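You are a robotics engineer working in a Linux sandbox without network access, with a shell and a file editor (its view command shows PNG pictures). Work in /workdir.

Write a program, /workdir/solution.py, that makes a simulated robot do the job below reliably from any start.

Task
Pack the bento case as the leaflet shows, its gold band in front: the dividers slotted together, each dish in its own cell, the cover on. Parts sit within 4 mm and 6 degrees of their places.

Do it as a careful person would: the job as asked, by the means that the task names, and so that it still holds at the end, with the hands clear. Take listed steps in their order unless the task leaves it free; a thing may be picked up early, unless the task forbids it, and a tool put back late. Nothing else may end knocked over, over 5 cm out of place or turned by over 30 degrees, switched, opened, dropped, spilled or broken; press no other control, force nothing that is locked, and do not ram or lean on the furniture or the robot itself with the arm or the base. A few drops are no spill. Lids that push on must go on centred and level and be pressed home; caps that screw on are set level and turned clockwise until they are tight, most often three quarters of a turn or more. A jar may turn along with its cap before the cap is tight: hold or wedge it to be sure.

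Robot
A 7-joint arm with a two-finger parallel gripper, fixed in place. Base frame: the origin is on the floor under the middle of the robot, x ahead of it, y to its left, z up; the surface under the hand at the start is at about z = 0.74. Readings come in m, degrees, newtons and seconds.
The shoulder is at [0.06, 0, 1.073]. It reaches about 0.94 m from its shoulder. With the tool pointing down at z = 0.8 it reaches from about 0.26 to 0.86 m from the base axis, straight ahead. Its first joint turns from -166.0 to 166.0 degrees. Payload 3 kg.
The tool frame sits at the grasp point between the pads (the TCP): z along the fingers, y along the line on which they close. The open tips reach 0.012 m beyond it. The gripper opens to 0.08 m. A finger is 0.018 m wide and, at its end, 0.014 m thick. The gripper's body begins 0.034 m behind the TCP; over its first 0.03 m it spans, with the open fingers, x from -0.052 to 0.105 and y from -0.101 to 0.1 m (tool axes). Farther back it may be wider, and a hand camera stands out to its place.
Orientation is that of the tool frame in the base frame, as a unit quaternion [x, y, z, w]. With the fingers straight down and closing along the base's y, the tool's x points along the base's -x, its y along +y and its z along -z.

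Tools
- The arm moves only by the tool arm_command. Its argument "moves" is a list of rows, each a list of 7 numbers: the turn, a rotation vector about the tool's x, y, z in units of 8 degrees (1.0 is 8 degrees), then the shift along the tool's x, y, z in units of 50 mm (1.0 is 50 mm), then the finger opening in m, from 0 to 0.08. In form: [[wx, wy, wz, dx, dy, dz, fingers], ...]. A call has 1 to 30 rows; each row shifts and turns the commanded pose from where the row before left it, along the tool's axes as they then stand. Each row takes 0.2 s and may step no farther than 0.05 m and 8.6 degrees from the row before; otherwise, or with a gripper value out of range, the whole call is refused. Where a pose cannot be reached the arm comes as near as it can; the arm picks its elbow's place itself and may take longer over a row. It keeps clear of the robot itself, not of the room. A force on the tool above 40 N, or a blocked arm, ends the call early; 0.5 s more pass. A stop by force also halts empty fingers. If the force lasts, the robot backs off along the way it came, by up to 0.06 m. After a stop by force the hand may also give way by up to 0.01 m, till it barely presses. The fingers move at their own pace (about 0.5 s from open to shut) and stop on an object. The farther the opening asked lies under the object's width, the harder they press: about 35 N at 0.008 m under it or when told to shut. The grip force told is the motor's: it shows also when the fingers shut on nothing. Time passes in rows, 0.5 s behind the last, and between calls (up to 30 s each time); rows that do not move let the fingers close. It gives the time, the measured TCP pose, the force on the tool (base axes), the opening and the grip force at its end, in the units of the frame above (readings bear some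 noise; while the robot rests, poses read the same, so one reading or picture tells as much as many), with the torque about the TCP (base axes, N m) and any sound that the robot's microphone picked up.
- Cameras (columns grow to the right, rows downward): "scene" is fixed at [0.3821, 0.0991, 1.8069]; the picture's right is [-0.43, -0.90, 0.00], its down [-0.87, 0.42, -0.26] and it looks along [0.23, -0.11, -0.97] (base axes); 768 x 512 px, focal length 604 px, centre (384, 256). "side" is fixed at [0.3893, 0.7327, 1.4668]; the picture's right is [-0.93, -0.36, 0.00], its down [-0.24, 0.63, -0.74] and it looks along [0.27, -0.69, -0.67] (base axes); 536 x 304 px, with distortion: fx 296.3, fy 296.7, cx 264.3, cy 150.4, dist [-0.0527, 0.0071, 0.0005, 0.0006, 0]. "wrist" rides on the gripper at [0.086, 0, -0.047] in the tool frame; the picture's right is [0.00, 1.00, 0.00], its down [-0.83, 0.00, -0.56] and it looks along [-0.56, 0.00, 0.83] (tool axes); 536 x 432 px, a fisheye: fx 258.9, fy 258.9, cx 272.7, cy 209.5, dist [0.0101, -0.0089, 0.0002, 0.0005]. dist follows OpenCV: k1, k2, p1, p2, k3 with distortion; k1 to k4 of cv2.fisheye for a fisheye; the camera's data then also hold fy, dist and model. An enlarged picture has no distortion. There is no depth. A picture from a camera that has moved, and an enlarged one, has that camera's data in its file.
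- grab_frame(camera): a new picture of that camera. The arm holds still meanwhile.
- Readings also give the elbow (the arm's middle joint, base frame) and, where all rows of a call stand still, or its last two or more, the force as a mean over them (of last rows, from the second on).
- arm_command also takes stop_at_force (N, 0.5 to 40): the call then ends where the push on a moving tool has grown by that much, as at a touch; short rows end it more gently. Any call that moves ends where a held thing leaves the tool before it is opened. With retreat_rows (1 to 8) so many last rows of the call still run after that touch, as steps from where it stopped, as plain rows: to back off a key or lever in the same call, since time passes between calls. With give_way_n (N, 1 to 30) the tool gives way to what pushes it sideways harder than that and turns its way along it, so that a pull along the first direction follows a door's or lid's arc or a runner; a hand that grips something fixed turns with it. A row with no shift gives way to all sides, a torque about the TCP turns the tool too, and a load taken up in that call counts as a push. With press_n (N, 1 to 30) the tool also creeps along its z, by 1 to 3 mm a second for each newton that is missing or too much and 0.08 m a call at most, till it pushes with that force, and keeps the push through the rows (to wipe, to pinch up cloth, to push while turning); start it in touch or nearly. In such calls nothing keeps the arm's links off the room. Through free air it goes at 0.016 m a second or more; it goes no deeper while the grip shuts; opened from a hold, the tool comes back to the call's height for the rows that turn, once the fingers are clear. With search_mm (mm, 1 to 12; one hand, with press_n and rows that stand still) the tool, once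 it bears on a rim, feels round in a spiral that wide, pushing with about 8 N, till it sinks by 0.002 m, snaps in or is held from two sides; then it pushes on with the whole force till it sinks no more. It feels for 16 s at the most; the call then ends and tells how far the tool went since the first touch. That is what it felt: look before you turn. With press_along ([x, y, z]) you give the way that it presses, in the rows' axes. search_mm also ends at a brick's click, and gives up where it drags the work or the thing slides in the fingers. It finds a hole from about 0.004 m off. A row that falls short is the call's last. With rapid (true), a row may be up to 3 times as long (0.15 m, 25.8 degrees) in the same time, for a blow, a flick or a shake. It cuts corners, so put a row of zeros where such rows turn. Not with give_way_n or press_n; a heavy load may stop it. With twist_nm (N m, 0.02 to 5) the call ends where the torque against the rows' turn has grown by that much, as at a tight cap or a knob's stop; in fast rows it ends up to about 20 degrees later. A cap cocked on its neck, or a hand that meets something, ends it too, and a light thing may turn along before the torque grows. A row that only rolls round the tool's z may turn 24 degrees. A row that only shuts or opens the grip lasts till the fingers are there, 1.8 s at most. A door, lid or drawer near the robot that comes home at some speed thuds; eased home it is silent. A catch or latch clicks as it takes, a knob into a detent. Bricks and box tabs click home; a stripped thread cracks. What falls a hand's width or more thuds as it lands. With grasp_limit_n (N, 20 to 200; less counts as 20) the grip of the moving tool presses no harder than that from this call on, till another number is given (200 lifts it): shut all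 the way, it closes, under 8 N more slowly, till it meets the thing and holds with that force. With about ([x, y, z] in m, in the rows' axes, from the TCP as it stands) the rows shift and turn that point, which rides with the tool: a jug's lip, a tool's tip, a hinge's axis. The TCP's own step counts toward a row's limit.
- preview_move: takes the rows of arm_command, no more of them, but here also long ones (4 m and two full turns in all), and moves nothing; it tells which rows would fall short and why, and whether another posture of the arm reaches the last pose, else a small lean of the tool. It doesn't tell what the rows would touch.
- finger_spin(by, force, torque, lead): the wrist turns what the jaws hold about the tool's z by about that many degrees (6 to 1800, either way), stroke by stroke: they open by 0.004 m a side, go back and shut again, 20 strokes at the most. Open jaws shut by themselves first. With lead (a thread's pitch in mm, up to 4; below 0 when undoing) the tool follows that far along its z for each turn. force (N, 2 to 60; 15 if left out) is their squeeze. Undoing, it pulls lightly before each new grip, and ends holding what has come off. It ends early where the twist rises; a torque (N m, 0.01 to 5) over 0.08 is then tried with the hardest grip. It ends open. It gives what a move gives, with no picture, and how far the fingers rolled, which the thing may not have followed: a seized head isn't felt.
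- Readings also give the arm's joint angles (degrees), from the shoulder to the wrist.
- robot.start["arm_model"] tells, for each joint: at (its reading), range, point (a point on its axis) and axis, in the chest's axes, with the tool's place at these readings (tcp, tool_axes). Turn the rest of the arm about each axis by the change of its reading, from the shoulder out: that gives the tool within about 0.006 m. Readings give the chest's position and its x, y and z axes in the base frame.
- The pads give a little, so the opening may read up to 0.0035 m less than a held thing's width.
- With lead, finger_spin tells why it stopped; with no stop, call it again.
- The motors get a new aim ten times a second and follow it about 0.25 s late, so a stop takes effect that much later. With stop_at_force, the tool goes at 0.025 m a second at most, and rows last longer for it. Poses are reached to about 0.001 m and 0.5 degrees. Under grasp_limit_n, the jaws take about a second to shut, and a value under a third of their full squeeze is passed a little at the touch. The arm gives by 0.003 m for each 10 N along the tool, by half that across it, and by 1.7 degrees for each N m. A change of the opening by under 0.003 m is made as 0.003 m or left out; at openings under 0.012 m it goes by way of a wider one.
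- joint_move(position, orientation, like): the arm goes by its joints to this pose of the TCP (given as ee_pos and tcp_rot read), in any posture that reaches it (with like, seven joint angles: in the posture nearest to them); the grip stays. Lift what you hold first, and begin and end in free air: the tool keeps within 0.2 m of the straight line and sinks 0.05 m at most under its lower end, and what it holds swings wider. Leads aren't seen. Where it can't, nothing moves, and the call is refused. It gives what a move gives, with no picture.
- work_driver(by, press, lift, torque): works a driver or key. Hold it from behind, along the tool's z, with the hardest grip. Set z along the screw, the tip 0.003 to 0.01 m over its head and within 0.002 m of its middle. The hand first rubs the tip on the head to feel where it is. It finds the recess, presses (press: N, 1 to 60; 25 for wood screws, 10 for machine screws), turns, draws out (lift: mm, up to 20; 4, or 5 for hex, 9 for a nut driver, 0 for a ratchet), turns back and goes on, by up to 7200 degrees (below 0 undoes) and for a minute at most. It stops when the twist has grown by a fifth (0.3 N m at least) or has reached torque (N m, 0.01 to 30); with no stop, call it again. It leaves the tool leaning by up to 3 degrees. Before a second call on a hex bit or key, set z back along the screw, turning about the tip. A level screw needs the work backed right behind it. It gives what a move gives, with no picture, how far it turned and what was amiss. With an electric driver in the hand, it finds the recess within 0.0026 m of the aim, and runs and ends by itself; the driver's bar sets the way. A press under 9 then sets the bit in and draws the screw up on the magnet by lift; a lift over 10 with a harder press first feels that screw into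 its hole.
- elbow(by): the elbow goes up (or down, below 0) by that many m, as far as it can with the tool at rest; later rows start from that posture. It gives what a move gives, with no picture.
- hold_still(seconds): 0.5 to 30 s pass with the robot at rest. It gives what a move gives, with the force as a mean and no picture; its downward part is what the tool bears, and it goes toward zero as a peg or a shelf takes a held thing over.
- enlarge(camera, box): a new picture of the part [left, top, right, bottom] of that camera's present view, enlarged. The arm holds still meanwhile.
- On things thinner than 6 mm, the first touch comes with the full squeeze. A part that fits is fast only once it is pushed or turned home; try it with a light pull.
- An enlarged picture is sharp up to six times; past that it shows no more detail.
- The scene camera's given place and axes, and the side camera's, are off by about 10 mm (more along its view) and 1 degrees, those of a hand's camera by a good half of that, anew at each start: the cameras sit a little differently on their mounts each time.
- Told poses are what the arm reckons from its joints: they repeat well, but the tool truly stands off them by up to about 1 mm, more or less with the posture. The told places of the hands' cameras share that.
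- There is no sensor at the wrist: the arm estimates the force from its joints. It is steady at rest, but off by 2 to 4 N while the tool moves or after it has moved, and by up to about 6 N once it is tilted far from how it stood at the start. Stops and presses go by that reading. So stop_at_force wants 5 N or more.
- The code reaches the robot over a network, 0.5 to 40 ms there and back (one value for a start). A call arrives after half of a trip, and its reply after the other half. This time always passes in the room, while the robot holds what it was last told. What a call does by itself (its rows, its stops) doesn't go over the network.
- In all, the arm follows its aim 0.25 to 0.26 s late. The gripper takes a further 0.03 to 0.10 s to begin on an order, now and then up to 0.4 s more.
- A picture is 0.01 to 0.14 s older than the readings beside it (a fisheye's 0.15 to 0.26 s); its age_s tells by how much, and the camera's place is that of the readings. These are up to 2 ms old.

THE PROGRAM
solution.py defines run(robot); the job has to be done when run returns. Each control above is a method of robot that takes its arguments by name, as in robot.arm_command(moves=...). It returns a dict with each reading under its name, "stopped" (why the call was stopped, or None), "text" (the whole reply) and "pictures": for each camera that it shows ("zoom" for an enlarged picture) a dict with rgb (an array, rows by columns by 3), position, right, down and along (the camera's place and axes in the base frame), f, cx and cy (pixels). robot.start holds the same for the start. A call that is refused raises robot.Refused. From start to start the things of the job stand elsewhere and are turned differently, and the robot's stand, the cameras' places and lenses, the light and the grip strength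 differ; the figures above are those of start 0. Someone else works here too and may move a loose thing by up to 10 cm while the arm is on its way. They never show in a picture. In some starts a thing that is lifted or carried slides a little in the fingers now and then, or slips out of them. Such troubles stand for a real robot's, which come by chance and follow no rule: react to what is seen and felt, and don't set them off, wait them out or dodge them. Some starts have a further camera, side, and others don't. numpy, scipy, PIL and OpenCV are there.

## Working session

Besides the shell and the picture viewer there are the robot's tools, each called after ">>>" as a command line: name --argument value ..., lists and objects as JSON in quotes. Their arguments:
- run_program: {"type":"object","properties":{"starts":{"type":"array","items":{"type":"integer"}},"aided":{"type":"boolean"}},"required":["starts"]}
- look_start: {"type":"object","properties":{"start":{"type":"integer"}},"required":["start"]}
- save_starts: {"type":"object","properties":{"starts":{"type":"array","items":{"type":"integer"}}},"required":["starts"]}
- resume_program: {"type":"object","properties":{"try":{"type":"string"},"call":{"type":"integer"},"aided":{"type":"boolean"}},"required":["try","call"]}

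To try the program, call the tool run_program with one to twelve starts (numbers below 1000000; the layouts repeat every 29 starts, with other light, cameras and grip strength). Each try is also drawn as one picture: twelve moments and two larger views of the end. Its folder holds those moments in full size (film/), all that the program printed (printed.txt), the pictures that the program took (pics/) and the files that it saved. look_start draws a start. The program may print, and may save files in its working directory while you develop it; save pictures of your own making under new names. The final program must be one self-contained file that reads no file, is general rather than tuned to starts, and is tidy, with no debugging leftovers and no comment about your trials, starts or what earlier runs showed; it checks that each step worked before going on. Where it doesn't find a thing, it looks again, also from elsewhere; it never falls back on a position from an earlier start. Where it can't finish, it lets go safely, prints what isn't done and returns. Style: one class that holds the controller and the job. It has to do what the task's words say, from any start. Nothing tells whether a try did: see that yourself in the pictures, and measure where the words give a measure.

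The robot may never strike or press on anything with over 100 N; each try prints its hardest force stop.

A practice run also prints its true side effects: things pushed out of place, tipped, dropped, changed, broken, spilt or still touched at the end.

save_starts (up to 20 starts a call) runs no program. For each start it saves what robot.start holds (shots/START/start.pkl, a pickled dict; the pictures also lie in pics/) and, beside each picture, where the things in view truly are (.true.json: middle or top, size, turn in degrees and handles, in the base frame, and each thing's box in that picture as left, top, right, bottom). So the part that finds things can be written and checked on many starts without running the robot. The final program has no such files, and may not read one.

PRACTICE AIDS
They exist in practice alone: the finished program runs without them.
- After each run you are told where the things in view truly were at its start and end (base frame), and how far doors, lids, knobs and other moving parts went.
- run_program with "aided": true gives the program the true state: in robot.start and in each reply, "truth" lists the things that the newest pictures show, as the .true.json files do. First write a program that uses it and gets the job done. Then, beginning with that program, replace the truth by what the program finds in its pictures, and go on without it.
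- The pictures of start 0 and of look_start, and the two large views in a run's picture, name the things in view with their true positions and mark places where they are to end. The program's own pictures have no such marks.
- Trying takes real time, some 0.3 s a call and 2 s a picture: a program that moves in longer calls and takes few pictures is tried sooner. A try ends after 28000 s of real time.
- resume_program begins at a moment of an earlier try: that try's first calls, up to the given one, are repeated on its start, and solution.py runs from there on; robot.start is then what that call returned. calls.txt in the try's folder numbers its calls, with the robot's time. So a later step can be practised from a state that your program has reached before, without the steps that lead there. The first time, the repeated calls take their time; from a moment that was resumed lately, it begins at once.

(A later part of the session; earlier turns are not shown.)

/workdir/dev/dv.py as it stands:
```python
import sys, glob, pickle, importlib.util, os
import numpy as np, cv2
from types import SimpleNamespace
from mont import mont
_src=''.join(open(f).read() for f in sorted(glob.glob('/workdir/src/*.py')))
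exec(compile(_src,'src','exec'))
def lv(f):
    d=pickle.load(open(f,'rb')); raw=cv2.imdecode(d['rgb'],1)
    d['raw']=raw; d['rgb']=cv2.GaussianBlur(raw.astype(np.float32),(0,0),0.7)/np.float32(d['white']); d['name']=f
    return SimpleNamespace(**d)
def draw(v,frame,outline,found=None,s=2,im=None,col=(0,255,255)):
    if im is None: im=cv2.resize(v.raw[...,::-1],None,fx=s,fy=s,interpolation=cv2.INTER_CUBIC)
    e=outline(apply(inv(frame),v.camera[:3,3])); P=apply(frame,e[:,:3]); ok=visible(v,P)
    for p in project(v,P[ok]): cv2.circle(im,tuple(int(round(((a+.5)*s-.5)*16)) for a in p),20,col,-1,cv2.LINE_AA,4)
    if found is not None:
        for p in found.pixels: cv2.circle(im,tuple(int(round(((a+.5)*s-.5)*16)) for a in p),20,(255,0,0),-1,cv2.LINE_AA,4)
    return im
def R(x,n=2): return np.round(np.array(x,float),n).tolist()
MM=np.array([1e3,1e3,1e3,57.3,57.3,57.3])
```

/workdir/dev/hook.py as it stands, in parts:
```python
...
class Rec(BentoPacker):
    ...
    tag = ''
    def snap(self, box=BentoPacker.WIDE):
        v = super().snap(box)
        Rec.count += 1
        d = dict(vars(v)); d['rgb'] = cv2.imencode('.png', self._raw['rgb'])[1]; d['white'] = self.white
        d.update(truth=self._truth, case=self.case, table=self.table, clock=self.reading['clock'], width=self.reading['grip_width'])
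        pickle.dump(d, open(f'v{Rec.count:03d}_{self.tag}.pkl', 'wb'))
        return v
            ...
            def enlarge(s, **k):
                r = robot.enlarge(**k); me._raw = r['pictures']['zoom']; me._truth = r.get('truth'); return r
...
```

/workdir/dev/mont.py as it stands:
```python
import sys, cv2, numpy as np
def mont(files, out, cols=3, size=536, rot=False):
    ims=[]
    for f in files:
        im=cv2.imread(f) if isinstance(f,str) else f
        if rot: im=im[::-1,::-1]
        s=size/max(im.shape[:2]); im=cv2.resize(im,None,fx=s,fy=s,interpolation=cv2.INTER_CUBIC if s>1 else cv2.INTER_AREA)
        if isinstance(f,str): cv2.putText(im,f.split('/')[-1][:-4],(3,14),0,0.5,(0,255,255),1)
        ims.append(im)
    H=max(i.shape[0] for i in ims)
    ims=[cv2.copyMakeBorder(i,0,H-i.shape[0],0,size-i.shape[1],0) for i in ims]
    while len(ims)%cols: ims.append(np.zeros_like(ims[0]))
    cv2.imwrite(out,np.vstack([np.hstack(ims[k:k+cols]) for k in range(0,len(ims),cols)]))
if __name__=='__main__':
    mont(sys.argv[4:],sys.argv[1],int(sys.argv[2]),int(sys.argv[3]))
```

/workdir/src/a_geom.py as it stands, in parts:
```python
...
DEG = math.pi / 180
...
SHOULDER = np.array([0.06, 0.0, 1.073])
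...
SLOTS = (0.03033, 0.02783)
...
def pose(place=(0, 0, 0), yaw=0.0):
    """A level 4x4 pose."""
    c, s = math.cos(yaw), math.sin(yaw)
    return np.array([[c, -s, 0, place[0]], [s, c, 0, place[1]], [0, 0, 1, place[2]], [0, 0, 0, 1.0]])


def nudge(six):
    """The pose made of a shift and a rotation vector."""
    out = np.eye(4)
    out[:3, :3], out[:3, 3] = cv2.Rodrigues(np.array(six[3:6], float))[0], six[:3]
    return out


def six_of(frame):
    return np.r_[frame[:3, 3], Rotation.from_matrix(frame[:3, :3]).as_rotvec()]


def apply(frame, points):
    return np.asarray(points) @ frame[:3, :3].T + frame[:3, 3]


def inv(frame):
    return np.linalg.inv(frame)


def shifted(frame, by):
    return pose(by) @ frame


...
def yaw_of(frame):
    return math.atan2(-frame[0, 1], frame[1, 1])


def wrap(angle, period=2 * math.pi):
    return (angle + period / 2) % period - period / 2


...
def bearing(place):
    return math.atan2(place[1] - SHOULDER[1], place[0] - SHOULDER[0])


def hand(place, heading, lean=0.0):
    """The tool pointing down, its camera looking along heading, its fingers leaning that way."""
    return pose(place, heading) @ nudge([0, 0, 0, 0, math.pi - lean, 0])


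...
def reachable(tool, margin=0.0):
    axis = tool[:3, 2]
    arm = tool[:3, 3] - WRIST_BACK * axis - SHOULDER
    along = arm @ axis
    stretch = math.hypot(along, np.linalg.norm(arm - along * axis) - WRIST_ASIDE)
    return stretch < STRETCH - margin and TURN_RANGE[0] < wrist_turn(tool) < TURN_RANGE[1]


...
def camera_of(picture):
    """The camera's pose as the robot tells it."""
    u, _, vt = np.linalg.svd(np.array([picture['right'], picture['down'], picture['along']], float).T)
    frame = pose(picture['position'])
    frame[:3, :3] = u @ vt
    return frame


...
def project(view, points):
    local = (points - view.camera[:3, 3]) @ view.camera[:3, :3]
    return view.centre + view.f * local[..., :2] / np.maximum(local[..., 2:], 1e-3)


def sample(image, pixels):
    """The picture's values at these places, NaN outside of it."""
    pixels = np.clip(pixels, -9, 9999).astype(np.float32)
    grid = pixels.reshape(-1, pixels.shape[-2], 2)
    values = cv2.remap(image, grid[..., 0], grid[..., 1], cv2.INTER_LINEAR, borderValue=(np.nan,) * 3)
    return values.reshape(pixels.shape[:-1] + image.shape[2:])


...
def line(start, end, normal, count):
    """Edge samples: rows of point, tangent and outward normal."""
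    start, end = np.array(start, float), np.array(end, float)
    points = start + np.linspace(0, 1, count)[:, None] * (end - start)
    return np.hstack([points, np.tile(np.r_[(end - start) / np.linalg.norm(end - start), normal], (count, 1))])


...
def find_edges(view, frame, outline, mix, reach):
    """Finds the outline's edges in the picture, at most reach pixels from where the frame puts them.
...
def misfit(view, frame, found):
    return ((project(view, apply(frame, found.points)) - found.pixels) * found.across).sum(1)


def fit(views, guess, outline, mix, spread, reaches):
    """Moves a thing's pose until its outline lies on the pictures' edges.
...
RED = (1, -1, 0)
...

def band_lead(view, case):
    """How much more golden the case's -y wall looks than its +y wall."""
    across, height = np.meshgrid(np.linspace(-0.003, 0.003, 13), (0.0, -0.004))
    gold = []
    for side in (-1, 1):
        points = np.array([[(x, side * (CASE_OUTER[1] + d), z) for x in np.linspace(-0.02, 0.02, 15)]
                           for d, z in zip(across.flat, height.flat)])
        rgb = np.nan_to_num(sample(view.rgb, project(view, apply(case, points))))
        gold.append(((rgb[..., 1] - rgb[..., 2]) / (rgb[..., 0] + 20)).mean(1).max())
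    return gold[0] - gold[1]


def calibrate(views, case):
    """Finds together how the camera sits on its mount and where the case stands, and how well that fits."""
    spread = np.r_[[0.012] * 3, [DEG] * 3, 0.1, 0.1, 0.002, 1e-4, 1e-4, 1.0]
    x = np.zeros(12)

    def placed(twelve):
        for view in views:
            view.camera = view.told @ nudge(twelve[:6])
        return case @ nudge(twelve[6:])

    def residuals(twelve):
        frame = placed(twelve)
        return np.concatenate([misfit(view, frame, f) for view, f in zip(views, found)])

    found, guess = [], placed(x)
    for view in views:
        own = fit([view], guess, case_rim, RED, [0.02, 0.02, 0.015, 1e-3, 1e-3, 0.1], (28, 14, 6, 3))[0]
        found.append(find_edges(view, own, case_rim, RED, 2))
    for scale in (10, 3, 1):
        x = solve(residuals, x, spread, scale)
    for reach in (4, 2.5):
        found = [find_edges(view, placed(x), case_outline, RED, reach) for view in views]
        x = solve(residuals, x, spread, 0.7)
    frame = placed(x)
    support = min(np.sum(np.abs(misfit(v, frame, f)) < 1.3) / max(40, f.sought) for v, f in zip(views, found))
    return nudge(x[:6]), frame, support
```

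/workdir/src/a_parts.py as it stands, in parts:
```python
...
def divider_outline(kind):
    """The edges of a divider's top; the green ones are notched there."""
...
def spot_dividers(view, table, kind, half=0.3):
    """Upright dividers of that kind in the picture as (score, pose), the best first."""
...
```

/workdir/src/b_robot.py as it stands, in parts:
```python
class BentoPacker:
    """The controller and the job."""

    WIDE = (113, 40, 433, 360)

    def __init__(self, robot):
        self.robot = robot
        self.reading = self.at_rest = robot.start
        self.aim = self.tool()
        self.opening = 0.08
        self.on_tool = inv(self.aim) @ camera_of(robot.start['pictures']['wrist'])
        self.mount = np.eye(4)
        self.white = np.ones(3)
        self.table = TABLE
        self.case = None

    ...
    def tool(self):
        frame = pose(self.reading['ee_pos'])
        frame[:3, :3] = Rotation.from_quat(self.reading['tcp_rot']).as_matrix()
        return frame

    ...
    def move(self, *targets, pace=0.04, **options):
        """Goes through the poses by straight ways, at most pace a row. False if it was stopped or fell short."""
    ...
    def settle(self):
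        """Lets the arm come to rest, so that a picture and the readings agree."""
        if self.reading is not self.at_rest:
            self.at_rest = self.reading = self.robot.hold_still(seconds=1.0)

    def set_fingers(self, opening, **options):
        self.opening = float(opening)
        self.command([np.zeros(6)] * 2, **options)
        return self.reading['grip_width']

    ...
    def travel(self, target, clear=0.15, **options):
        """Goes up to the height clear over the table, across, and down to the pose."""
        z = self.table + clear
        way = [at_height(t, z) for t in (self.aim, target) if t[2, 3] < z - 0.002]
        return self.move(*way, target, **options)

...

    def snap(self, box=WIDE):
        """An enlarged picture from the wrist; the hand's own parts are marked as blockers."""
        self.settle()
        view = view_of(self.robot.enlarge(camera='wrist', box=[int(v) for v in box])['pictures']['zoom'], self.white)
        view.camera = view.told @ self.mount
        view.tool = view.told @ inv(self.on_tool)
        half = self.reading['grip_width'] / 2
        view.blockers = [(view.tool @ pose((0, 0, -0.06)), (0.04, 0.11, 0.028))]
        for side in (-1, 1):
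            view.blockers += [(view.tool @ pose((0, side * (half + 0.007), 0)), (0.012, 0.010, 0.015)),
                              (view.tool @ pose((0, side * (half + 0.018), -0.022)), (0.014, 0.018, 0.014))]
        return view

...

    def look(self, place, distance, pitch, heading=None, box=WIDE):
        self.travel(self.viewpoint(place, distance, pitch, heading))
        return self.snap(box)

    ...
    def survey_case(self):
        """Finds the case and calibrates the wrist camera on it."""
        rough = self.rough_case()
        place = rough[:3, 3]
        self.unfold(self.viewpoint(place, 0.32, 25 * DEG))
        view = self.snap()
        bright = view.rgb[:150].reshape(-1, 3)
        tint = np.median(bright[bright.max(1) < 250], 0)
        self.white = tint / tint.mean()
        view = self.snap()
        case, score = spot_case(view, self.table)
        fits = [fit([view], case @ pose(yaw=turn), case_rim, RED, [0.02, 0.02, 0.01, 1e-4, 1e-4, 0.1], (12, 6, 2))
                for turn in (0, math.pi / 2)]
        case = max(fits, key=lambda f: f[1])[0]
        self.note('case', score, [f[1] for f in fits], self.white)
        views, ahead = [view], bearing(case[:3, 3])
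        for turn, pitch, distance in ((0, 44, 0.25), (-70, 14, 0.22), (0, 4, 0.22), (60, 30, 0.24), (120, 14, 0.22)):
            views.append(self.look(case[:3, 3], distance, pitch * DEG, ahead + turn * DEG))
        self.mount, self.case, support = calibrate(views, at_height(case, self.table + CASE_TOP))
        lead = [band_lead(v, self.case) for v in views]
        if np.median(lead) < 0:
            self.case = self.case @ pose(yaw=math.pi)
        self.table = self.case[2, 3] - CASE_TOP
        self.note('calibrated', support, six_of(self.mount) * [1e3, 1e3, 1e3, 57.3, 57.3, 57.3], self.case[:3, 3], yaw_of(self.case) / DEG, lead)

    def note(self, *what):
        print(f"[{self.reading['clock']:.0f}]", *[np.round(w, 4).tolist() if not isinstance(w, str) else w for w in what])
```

```bash
cd /workdir; python - <<'E'
s=open('src/a_geom.py').read()
a=s.index("def band_lead"); b=s.index("def calibrate")
s=s[:a]+'''def facing_band(view, case):
    """The case's pose turned by quarters so that the gold band lies on its -y side."""
    points = np.array([[(x, -y, 0) for x in np.linspace(-0.018, 0.018, 15)] for y in np.arange(0.08, 0.104, 0.0005)])
    turned = [case @ pose(yaw=k * math.pi / 2) for k in range(4)]
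    rgbs = [np.nan_to_num(sample(view.rgb, project(view, apply(frame, points)))) for frame in turned]
    return turned[np.argmax([(rgb[..., 1] - rgb[..., 2]).mean(1).max() for rgb in rgbs])]


'''+s[b:]
open('src/a_geom.py','w').write(s)

s=open('src/b_robot.py').read()
s=s.replace("    WIDE = (113, 40, 433, 360)\n\n","")
s=s.replace('''        self.on_tool = inv(self.aim) @ camera_of(robot.start['pictures']['wrist'])
''','''        self.lens = robot.start['pictures']['wrist']
        self.on_tool = inv(self.aim) @ camera_of(self.lens)
''')
s=s.replace('''    def snap(self, box=WIDE):
        """An enlarged picture from the wrist; the hand's own parts are marked as blockers."""
        self.settle()
''','''    def snap(self, field=35 * DEG):
        """An enlarged picture from the wrist, field to each side; the hand's own parts are marked as blockers."""
        self.settle()
        middle = np.array([self.lens['cx'], self.lens['cy']])
        half = min(self.lens['f'] * field, *middle, *(self.lens['rgb'].shape[1::-1] - middle))
        box = np.r_[middle - half, middle + half]
''')
s=s.replace("heading=None, box=WIDE):","heading=None, field=35 * DEG):").replace("return self.snap(box)","return self.snap(field)")
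a=s.index("        fits = [fit("); b=s.index("        self.note('case'")
s=s[:a]+"        case = facing_band(view, case)\n"+s[b:]
s=s.replace("score, [f[1] for f in fits], self.white","score, self.white")
a=s.index("        lead = ["); b=s.index("        self.table = self.case")
s=s[:a]+s[b:]
s=s.replace(", yaw_of(self.case) / DEG, lead)",", yaw_of(self.case) / DEG)")
s=s.replace("np.round(w, 4).tolist()","np.round(np.array(w, float), 4 if np.abs(w).max() < 1 else 2).tolist()")
open('src/b_robot.py','w').write(s)
s=open('dev/hook.py').read()
s=s.replace("box=BentoPacker.WIDE","field=35 * DEG").replace("snap(box)","snap(field)")
open('dev/hook.py','w').write(s)
E
cat > dev/e6.py <<'E'
MM=np.array([1e3,1e3,1e3,57.3,57.3,57.3])
def run(robot):
    b = Rec(robot); b.verbose = False
    b.tag = 'cal'; b.survey_case()
    c = b.case[:3, 3]; az = bearing(c)
    p = apply(pose(SHOULDER * X, az + 28 * DEG), (math.hypot(c[0] - .06, c[1]) + .05, 0, c[2]))
    b.tag = 'sweep'; v = b.look(p, 0.38, 25 * DEG)
    rack = {k: [p for s, p in spot_dividers(v, b.table, k)[:2]] for k in ('green', 'pale')}
    for n, (kind, side) in enumerate((('green', 1), ('green', -1), ('pale', 1), ('pale', -1))):
        d = rack[kind].pop()
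        az = bearing(d[:3, 3]); d = pose(d[:3, 3], az + wrap(yaw_of(d) - az, math.pi))
        b.opening = 0.08
        b.tag = f'rack{n}'; v = b.look(d[:3, 3], 0.19, 12 * DEG, yaw_of(d))
        d, s = fit([v], d, divider_outline(kind), YELLOWISH, [.005, .003, 1e-4, 1e-4, 1e-4, .03], (10, 5, 2))
        b.note('divider', s, d[:3, 3])
        options = [(shift / .01 + lean / 2, d @ hand((-shift, 0, 0.003), 0, lean * DEG)) for shift in np.arange(0, .056, .005) for lean in range(0, 11, 2)]
        grip = min((o for o in options if reachable(o[1], 0.004)), key=lambda o: o[0])[1]
        b.opening = 0.013
        b.move(shifted(grip, .03 * Z)); 
        b.verbose = True
        b.move(grip, pace=.01, stop_at_force=8); b.settle()
        held = inv(b.tool()) @ d
        b.note('grip', six_of(inv(grip) @ b.tool()) * MM)
        b.set_fingers(0)
        b.move(shifted(grip, .02 * Z), pace=.01)
        b.verbose = False
        b.move(shifted(grip, .11 * Z))
        b.tag = f'held{n}'; v = b.snap(42 * DEG)
        h, s = fit([v], v.tool @ held, divider_outline(kind), YELLOWISH, [.005, .003, .001, 1e-4, .01, .03], (20, 8, 3, 2))
        b.note('held', s, six_of(inv(v.tool @ held) @ h) * MM); held = inv(v.tool) @ h
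        slot = pose((0, side * SLOTS[1], 0), math.pi) if kind == 'green' else pose((side * SLOTS[0], 0, 0), math.pi / 2)
        b.travel(b.case @ slot @ pose(.004 * Z + DIVIDER_HEIGHT * Z) @ inv(held))
        for k in range(6):
            b.tag = f'hover{n}_{k}'; v = b.snap(42 * DEG)
            h, s = fit([v], v.tool @ held, divider_outline(kind), YELLOWISH, [.005, .003, .001, 1e-4, .01, .03], (8, 3, 2))
            v.blockers.append((h @ pose(-.012 * Z), (.096, .004, .014)))
            cs, s2 = fit([v], b.case, case_outline, RED, [.003, .003, .001, .002, .002, .03], (8, 3, 2))
            e = inv(cs @ slot) @ h
            b.note('hover', s, s2, six_of(inv(b.case) @ cs) * MM, 'err', six_of(e) * MM)
            ends = apply(e, [(.09, 0, -.024), (-.09, 0, -.024)])
            if np.abs(ends[:, 1]).max() < .00025 and abs(e[0, 3]) < .001: break
            fix = cs @ slot @ inv(pose((e[0, 3], ends[:, 1].mean(), 0), yaw_of(e))) @ inv(cs @ slot)
            b.move(fix @ b.aim)
        b.verbose = True
        ok = b.move(shifted(b.aim, -(e[2, 3] + .002) * Z), pace=.003, stop_at_force=8)
        b.note('depth', ok, (b.tool() @ held)[2, 3] - b.case[2, 3])
        b.verbose = False
        b.tag = f'in{n}'; b.snap(42 * DEG)
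        if (b.tool() @ held)[2, 3] - b.case[2, 3] > .004: return
        b.set_fingers(.014)
        b.move(shifted(b.aim, .03 * Z), pace=.015)
    b.opening = .08
    b.tag = 'end'; b.look(b.case[:3, 3], .22, 5 * DEG)
E
cat src/a_*.py src/b_robot.py dev/hook.py dev/e6.py > solution.py
```

```text
(no output)
```

>>> run_program --starts '[3]' --aided true

```text
start 3: the program ran to its end; ended at 70 s after 56 calls; force stops 0; side effects: bb long0 is still touched; picture: runs/011_start3/film.png
truly, at the start (base frame, m): bento case middle [0.604, -0.008, 0.756], turned -91.0 degrees; long green divider middle [0.615, 0.396, 0.761], turned -2.0 degrees; short pale divider middle [0.617, 0.449, 0.761], turned -2.0 degrees; long green divider middle [0.614, 0.369, 0.761], turned -2.0 degrees; short pale divider middle [0.616, 0.422, 0.761], turned -2.0 degrees; clear cover middle [0.609, 0.235, 0.79], turned -92.0 degrees; blue omelette dish middle [0.617, -0.361, 0.764], turned -82.0 degrees; yellow black bean dish middle [0.668, -0.196, 0.764], turned -82.0 degrees; green radish dish middle [0.533, -0.294, 0.764], turned -82.0 degrees; teal carrot dish middle [0.69, -0.351, 0.764], turned -82.0 degrees; purple knotweed dish middle [0.522, -0.217, 0.764], turned -82.0 degrees; white pork dish middle [0.679, -0.274, 0.764], turned -82.0 degrees; pink soy bean dish middle [0.544, -0.372, 0.764], turned -82.0 degrees; brown rice dish middle [0.595, -0.207, 0.764], turned -82.0 degrees; orange plum dish middle [0.606, -0.284, 0.764], turned -82.0 degrees; square steel tray middle [0.606, -0.284, 0.75], turned -82.0 degrees
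truly, at the end (base frame, m): bento case middle [0.604, -0.008, 0.756], turned -91.0 degrees; long green divider middle [0.633, -0.006, 0.774], turned 89.0 degrees; short pale divider middle [0.617, 0.45, 0.761], turned -2.0 degrees; long green divider middle [0.614, 0.369, 0.761], turned -2.0 degrees; short pale divider middle [0.616, 0.423, 0.761], turned -2.0 degrees; clear cover middle [0.609, 0.235, 0.79], turned -92.0 degrees; blue omelette dish middle [0.617, -0.361, 0.764], turned -82.0 degrees; yellow black bean dish middle [0.668, -0.196, 0.764], turned -82.0 degrees; green radish dish middle [0.533, -0.294, 0.764], turned -82.0 degrees; teal carrot dish middle [0.69, -0.351, 0.764], turned -82.0 degrees; purple knotweed dish middle [0.522, -0.217, 0.764], turned -82.0 degrees; white pork dish middle [0.679, -0.274, 0.764], turned -82.0 degrees; pink soy bean dish middle [0.544, -0.372, 0.764], turned -82.0 degrees; brown rice dish middle [0.595, -0.207, 0.764], turned -82.0 degrees; orange plum dish middle [0.606, -0.284, 0.764], turned -82.0 degrees; bento leaflet middle [0.872, -0.009, 0.873], turned -90.0 degrees
[0] rough case 0.9764 [0.6048, -0.0157, 0.772]
[6] case 0.9717 [1.02, 0.99, 0.98]
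[27] calibrated 0.875 [0.32, 2.13, 2.3, 0.23, 0.16, -0.81] [0.6043, -0.0078, 0.7722] -90.13
[40] divider 0.9545 [0.6133, 0.3957, 0.7732]
   ~ 42.6 [0.6137, 0.3962, 0.7771] [0.5, -0.3, 1.8] 0.0131 0.0 [24.0, 47.7, 13.0, 93.9, -14.9, 40.1, 45.9] [] None
[44] grip [-0.36, 0.37, -1.03, -0.11, 0.0, -0.07]
   ~ 45.1 [0.6139, 0.396, 0.7769] [0.5, -0.8, 3.6] 0.0029 43.9 [24.0, 47.7, 13.0, 93.9, -14.9, 40.0, 46.0] [] None
   ~ 46.2 [0.6129, 0.3959, 0.7966] [-0.5, -0.1, -0.1] 0.0029 42.7 [23.7, 45.3, 13.4, 94.9, -14.4, 41.5, 45.6] [] None
[49] held 0.8596 [0.1196, 0.5324, -0.9111, 0.0, -0.3091, 0.5781]
[55] hover 0.8421 0.8201 [0.05, 0.52, -1.44, 0.01, 0.01, -0.02] err [0.49, 0.23, 28.8, 0.26, 0.03, 0.06]
[57] hover 0.8421 0.8058 [0.05, 0.51, -1.46, 0.01, 0.01, -0.01] err [0.49, 0.21, 28.8, 0.26, 0.03, 0.05]
[60] hover 0.8596 0.8162 [0.06, 0.57, -1.35, 0.02, -0.01, -0.03] err [-0.09, -0.64, 28.8, 0.26, 0.01, 0.07]
[62] hover 0.8621 0.8309 [0.16, 0.52, -1.32, 0.02, 0.0, 0.01] err [-0.2, 0.26, 28.58, 0.28, -0.0, 0.06]
[64] hover 0.8596 0.8382 [0.17, 0.51, -1.33, 0.02, 0.0, 0.02] err [-0.2, 0.24, 28.61, 0.29, 0.01, 0.04]
[66] hover 0.8596 0.7899 [0.0, 0.4, -1.2, 0.01, 0.01, 0.02] err [0.64, -0.27, 28.56, 0.27, 0.02, 0.03]
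   ~ 68.8 [0.6335, -0.0083, 0.7902] [0.5, -0.7, -0.2] 0.0029 42.6 [-22.0, 33.7, 20.0, 120.1, -22.2, 30.1, -75.0] ["stopped in row 8: the force on the tool changed by as much as was asked; the commanded pose now lies on the row's line, as far along as the tool got"] stopped in row 8: the force on the tool changed by as much as was asked; the commanded pose now lies on the row's line, as far along as the tool got
[69] depth 0.0 0.0131
```

```bash
cd /workdir/dev; cat > t0.py <<'E'
from dv import *
d='/workdir/runs/011_start3'
ims=[lv(glob.glob(d+f'/v*_{tag}.pkl')[0]).raw[...,::-1].copy() for tag in ('rack0','held0','hover0_5','in0')]
mont(ims,'/workdir/tmp/a.png',2,800)
E
python t0.py
```

```text
(no output)
```

View /workdir/tmp/a.png

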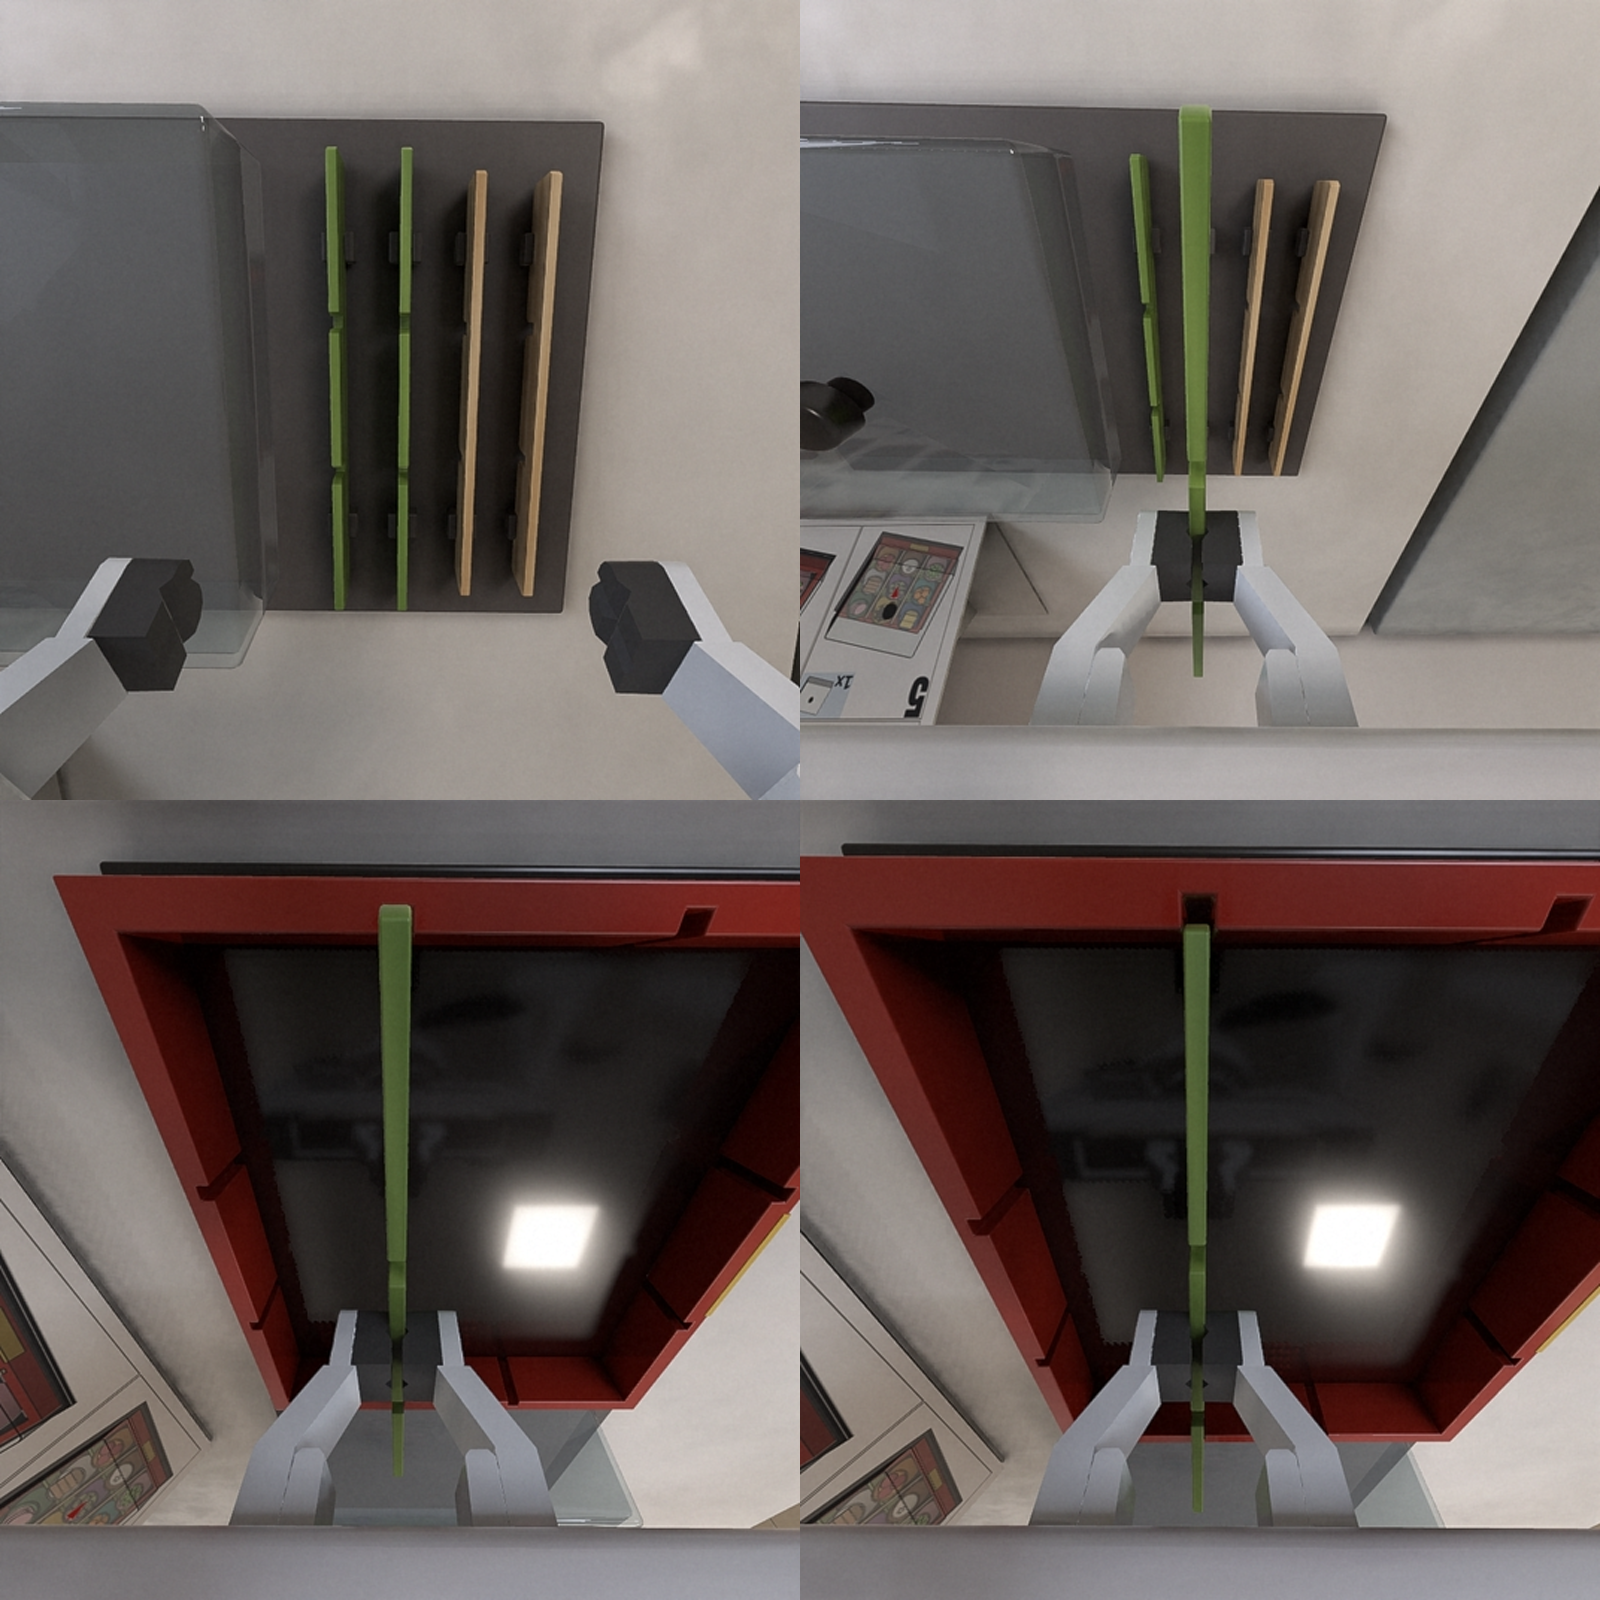

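```bash
cd /workdir; tail -4 runs/011_start3/calls.txt | cut -c1-200; cat > solution.py <<'E'
import numpy as np, cv2
def run(robot):
    for cam in ('scene','side'):
        if cam=='side':
            try: r=robot.grab_frame(camera='side')
            except Exception as e: print(e); continue
        p=robot.grab_frame(camera=cam)['pictures'][cam]
        for k,P in enumerate(([.634,.085,.775],[.632,-.1,.77])):
            d=np.array(P)-p['position']; u=p['cx']+p['f']*(d@p['right'])/(d@p['along']); v=p['cy']+p['f']*(d@p['down'])/(d@p['along'])
            z=robot.enlarge(camera=cam,box=[int(u-40),int(v-30),int(u+40),int(v+30)])['pictures']['zoom']
            cv2.imwrite(f'{cam}{k}.png',z['rgb'][...,::-1])
    p=robot.grab_frame(camera='wrist')['pictures']['wrist']
    z=robot.enlarge(camera='wrist',box=[int(p['cx']-40),int(p['cy']+100),int(p['cx']+40),int(p['cy']+190)])['pictures']['zoom']
    cv2.imwrite(f'wrist.png',z['rgb'][...,::-1])
E
```

```text
53 66.5 s enlarge
54 68.8 s arm_command
55 70.3 s hold_still
56 70.3 s enlarge
```

>>> resume_program --try "011_start3" --call 56

```text
start 3: the program ran to its end; ended at 71 s after 9 calls; force stops 0; side effects: bb long0 is still touched; picture: runs/012_start3/film.png
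truly, at the start (base frame, m): bento case middle [0.604, -0.008, 0.756], turned -91.0 degrees; long green divider middle [0.615, 0.396, 0.761], turned -2.0 degrees; short pale divider middle [0.617, 0.449, 0.761], turned -2.0 degrees; long green divider middle [0.614, 0.369, 0.761], turned -2.0 degrees; short pale divider middle [0.616, 0.422, 0.761], turned -2.0 degrees; clear cover middle [0.609, 0.235, 0.79], turned -92.0 degrees; blue omelette dish middle [0.617, -0.361, 0.764], turned -82.0 degrees; yellow black bean dish middle [0.668, -0.196, 0.764], turned -82.0 degrees; green radish dish middle [0.533, -0.294, 0.764], turned -82.0 degrees; teal carrot dish middle [0.69, -0.351, 0.764], turned -82.0 degrees; purple knotweed dish middle [0.522, -0.217, 0.764], turned -82.0 degrees; white pork dish middle [0.679, -0.274, 0.764], turned -82.0 degrees; pink soy bean dish middle [0.544, -0.372, 0.764], turned -82.0 degrees; brown rice dish middle [0.595, -0.207, 0.764], turned -82.0 degrees; orange plum dish middle [0.606, -0.284, 0.764], turned -82.0 degrees; square steel tray middle [0.606, -0.284, 0.75], turned -82.0 degrees
truly, at the end (base frame, m): bento case middle [0.604, -0.008, 0.756], turned -91.0 degrees; long green divider middle [0.633, -0.006, 0.774], turned 89.0 degrees; short pale divider middle [0.617, 0.45, 0.761], turned -2.0 degrees; long green divider middle [0.614, 0.369, 0.761], turned -2.0 degrees; short pale divider middle [0.616, 0.423, 0.761], turned -2.0 degrees; clear cover middle [0.609, 0.235, 0.79], turned -92.0 degrees; blue omelette dish middle [0.617, -0.361, 0.764], turned -82.0 degrees; yellow black bean dish middle [0.668, -0.196, 0.764], turned -82.0 degrees; green radish dish middle [0.533, -0.294, 0.764], turned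 -82.0 degrees; teal carrot dish middle [0.69, -0.351, 0.764], turned -82.0 degrees; purple knotweed dish middle [0.522, -0.217, 0.764], turned -82.0 degrees; white pork dish middle [0.679, -0.274, 0.764], turned -82.0 degrees; pink soy bean dish middle [0.544, -0.372, 0.764], turned -82.0 degrees; brown rice dish middle [0.595, -0.207, 0.764], turned -82.0 degrees; orange plum dish middle [0.606, -0.284, 0.764], turned -82.0 degrees; bento leaflet middle [0.872, -0.009, 0.873], turned -90.0 degrees
```

```bash
cd /workdir/runs/012_start3; python ../../dev/mont.py /workdir/tmp/a.png 3 600 scene0.png scene1.png side0.png side1.png wrist.png
```

```text
(no output)
```

View /workdir/tmp/a.png

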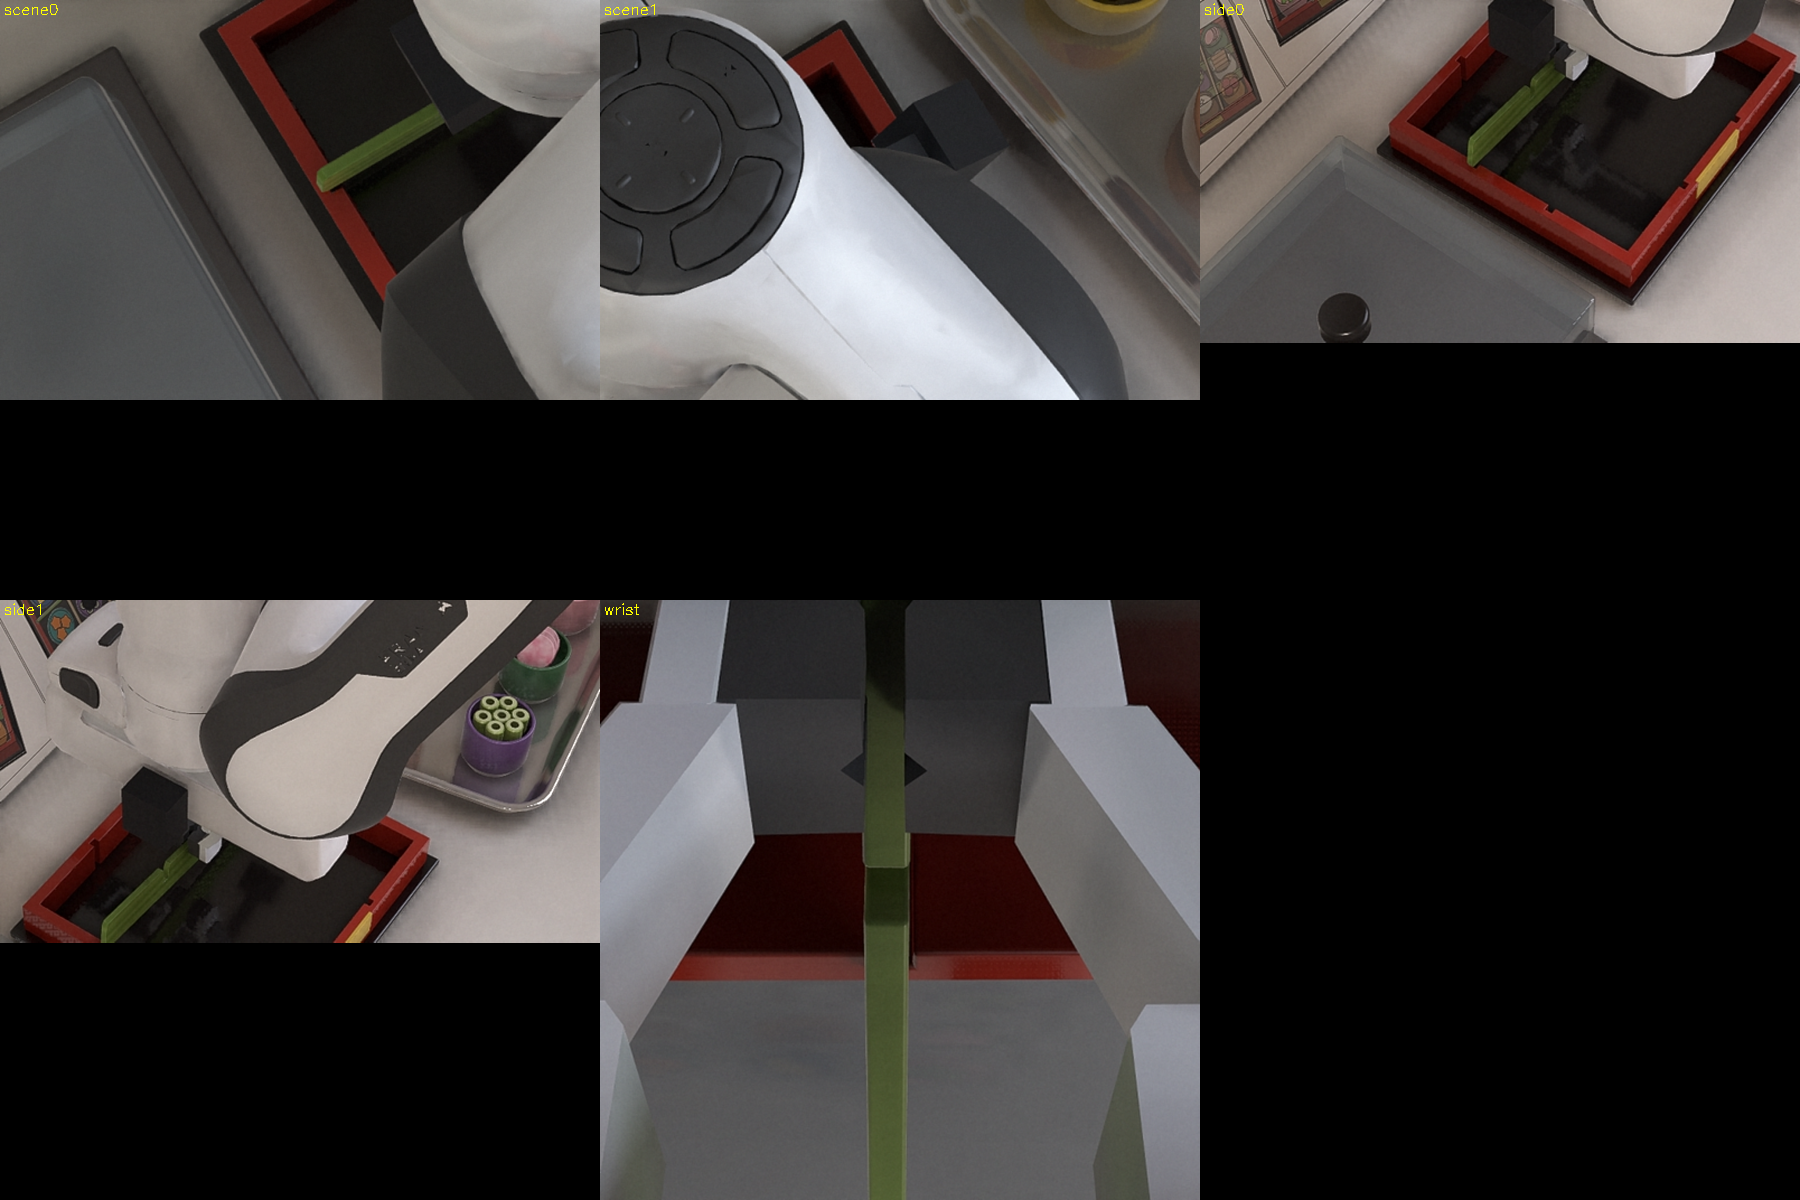

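```bash
cd /workdir/dev; cat > t5.py <<'E'
from dv import *
import sys
d='/workdir/runs/011_start3'
def held_outline(kind,L=None):
    end=(L or DIVIDER_LENGTH[kind])/2
    sides = np.vstack([line((0.002 - end, s * DIVIDER_HALF, 0), (end - 0.002, s * DIVIDER_HALF, 0), s * Y, 70) for s in (-1, 1)])
    sides = sides[np.abs(np.abs(sides[:, 0]) - SLOTS[0]) > 0.006]
    sides = sides[(sides[:,0]>.012)|(sides[:,0]<-.04)]
    ends = [line((s * end, -0.0007, 0), (s * end, 0.0007, 0), s * X, 6) for s in (-1, 1)]
    return lambda eye: np.vstack([sides,*ends])
ims=[]
slot=pose((0,SLOTS[1],0),np.pi)
for tag in ('held0','hover0_0','hover0_2','hover0_5','in0'):
    v=lv(glob.glob(d+f'/v*_{tag}.pkl')[0]); bl=v.blockers; v.blockers=bl[:1]
    g=v.tool@nudge([0,0,.004,0,np.pi,0])@pose(yaw=np.pi)
    if tag=='in0': g=g@nudge([0,0,0,0,7*DEG,0])
    o=held_outline('green')
    h,s=fit([v],g,o,YELLOWISH,[.005,.003,.003,1e-4,.1,.03],(30,12,5,2))
    f=find_edges(v,h,o,YELLOWISH,2); m=misfit(v,h,f)
    print(tag,round(s,2),R(six_of(inv(v.tool@nudge([0,0,0,0,np.pi,0])@pose(yaw=np.pi))@h)*MM), [R(np.median(m[(f.points[:,0]>a)&(f.points[:,0]<b)&(f.points[:,1]*sg>.001)])) for a,b in ((.06,.1),(.01,.06),(-.1,0)) for sg in (1,-1)])
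    im=draw(v,h,o,f,s=2)
    if tag!='held0':
        v.blockers=bl+[(h @ pose(-.012 * Z), (.096, .004, .014))]
        cs, s2 = fit([v], v.case, case_outline, RED, [.003, .003, .001, .002, .002, .03], (8, 3, 2))
        e=inv(cs@slot)@h; print('    ',round(s2,2),R(six_of(inv(v.case)@cs)*MM),R(apply(e,[(.092,0,-.024),(-.092,0,-.024)])*1e3))
        im=draw(v,cs,case_outline,find_edges(v,cs,case_outline,RED,2),im=im)
    ims.append(im)
mont(ims[3:],'/workdir/tmp/a.png',2,1000)
E
python t5.py
```

```text
held0 1.0 [-2.34, -0.2, -5.91, -0.0, 0.04, 0.54] [0.02, -0.02, -0.04, 0.09, 0.12, 0.01]
hover0_0 1.0 [-2.32, -0.28, -5.87, -0.0, -0.04, 0.55] [0.05, 0.03, 0.05, 0.02, 0.05, 0.04]
     0.82 [0.05, 0.52, -1.44, 0.01, 0.01, -0.02] [[-89.15, 0.3, 4.91], [94.85, 0.46, 3.47]]
hover0_2 1.0 [-2.32, -0.29, -5.74, -0.0, 0.07, 0.56] [0.02, -0.0, 0.05, 0.04, 0.04, 0.01]
     0.82 [0.06, 0.57, -1.35, 0.02, -0.01, -0.03] [[-89.67, -0.59, 4.83], [94.32, -0.36, 3.82]]
hover0_5 1.0 [-2.31, -0.29, -5.83, -0.0, 0.04, 0.55] [0.06, 0.05, 0.07, 0.01, 0.02, 0.03]
     0.79 [0.0, 0.4, -1.2, 0.01, 0.01, 0.02] [[-88.97, -0.16, 4.57], [95.03, -0.08, 3.43]]
in0 0.97 [-1.91, -0.29, -5.33, 0.04, 8.22, 0.58] [-0.02, 0.0, 0.02, 0.06, 0.08, 0.13]
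     0.76 [0.11, 0.61, -1.34, 0.02, -0.0, 0.02] [[-85.77, -0.14, -22.88], [96.33, -0.34, 3.48]]
```

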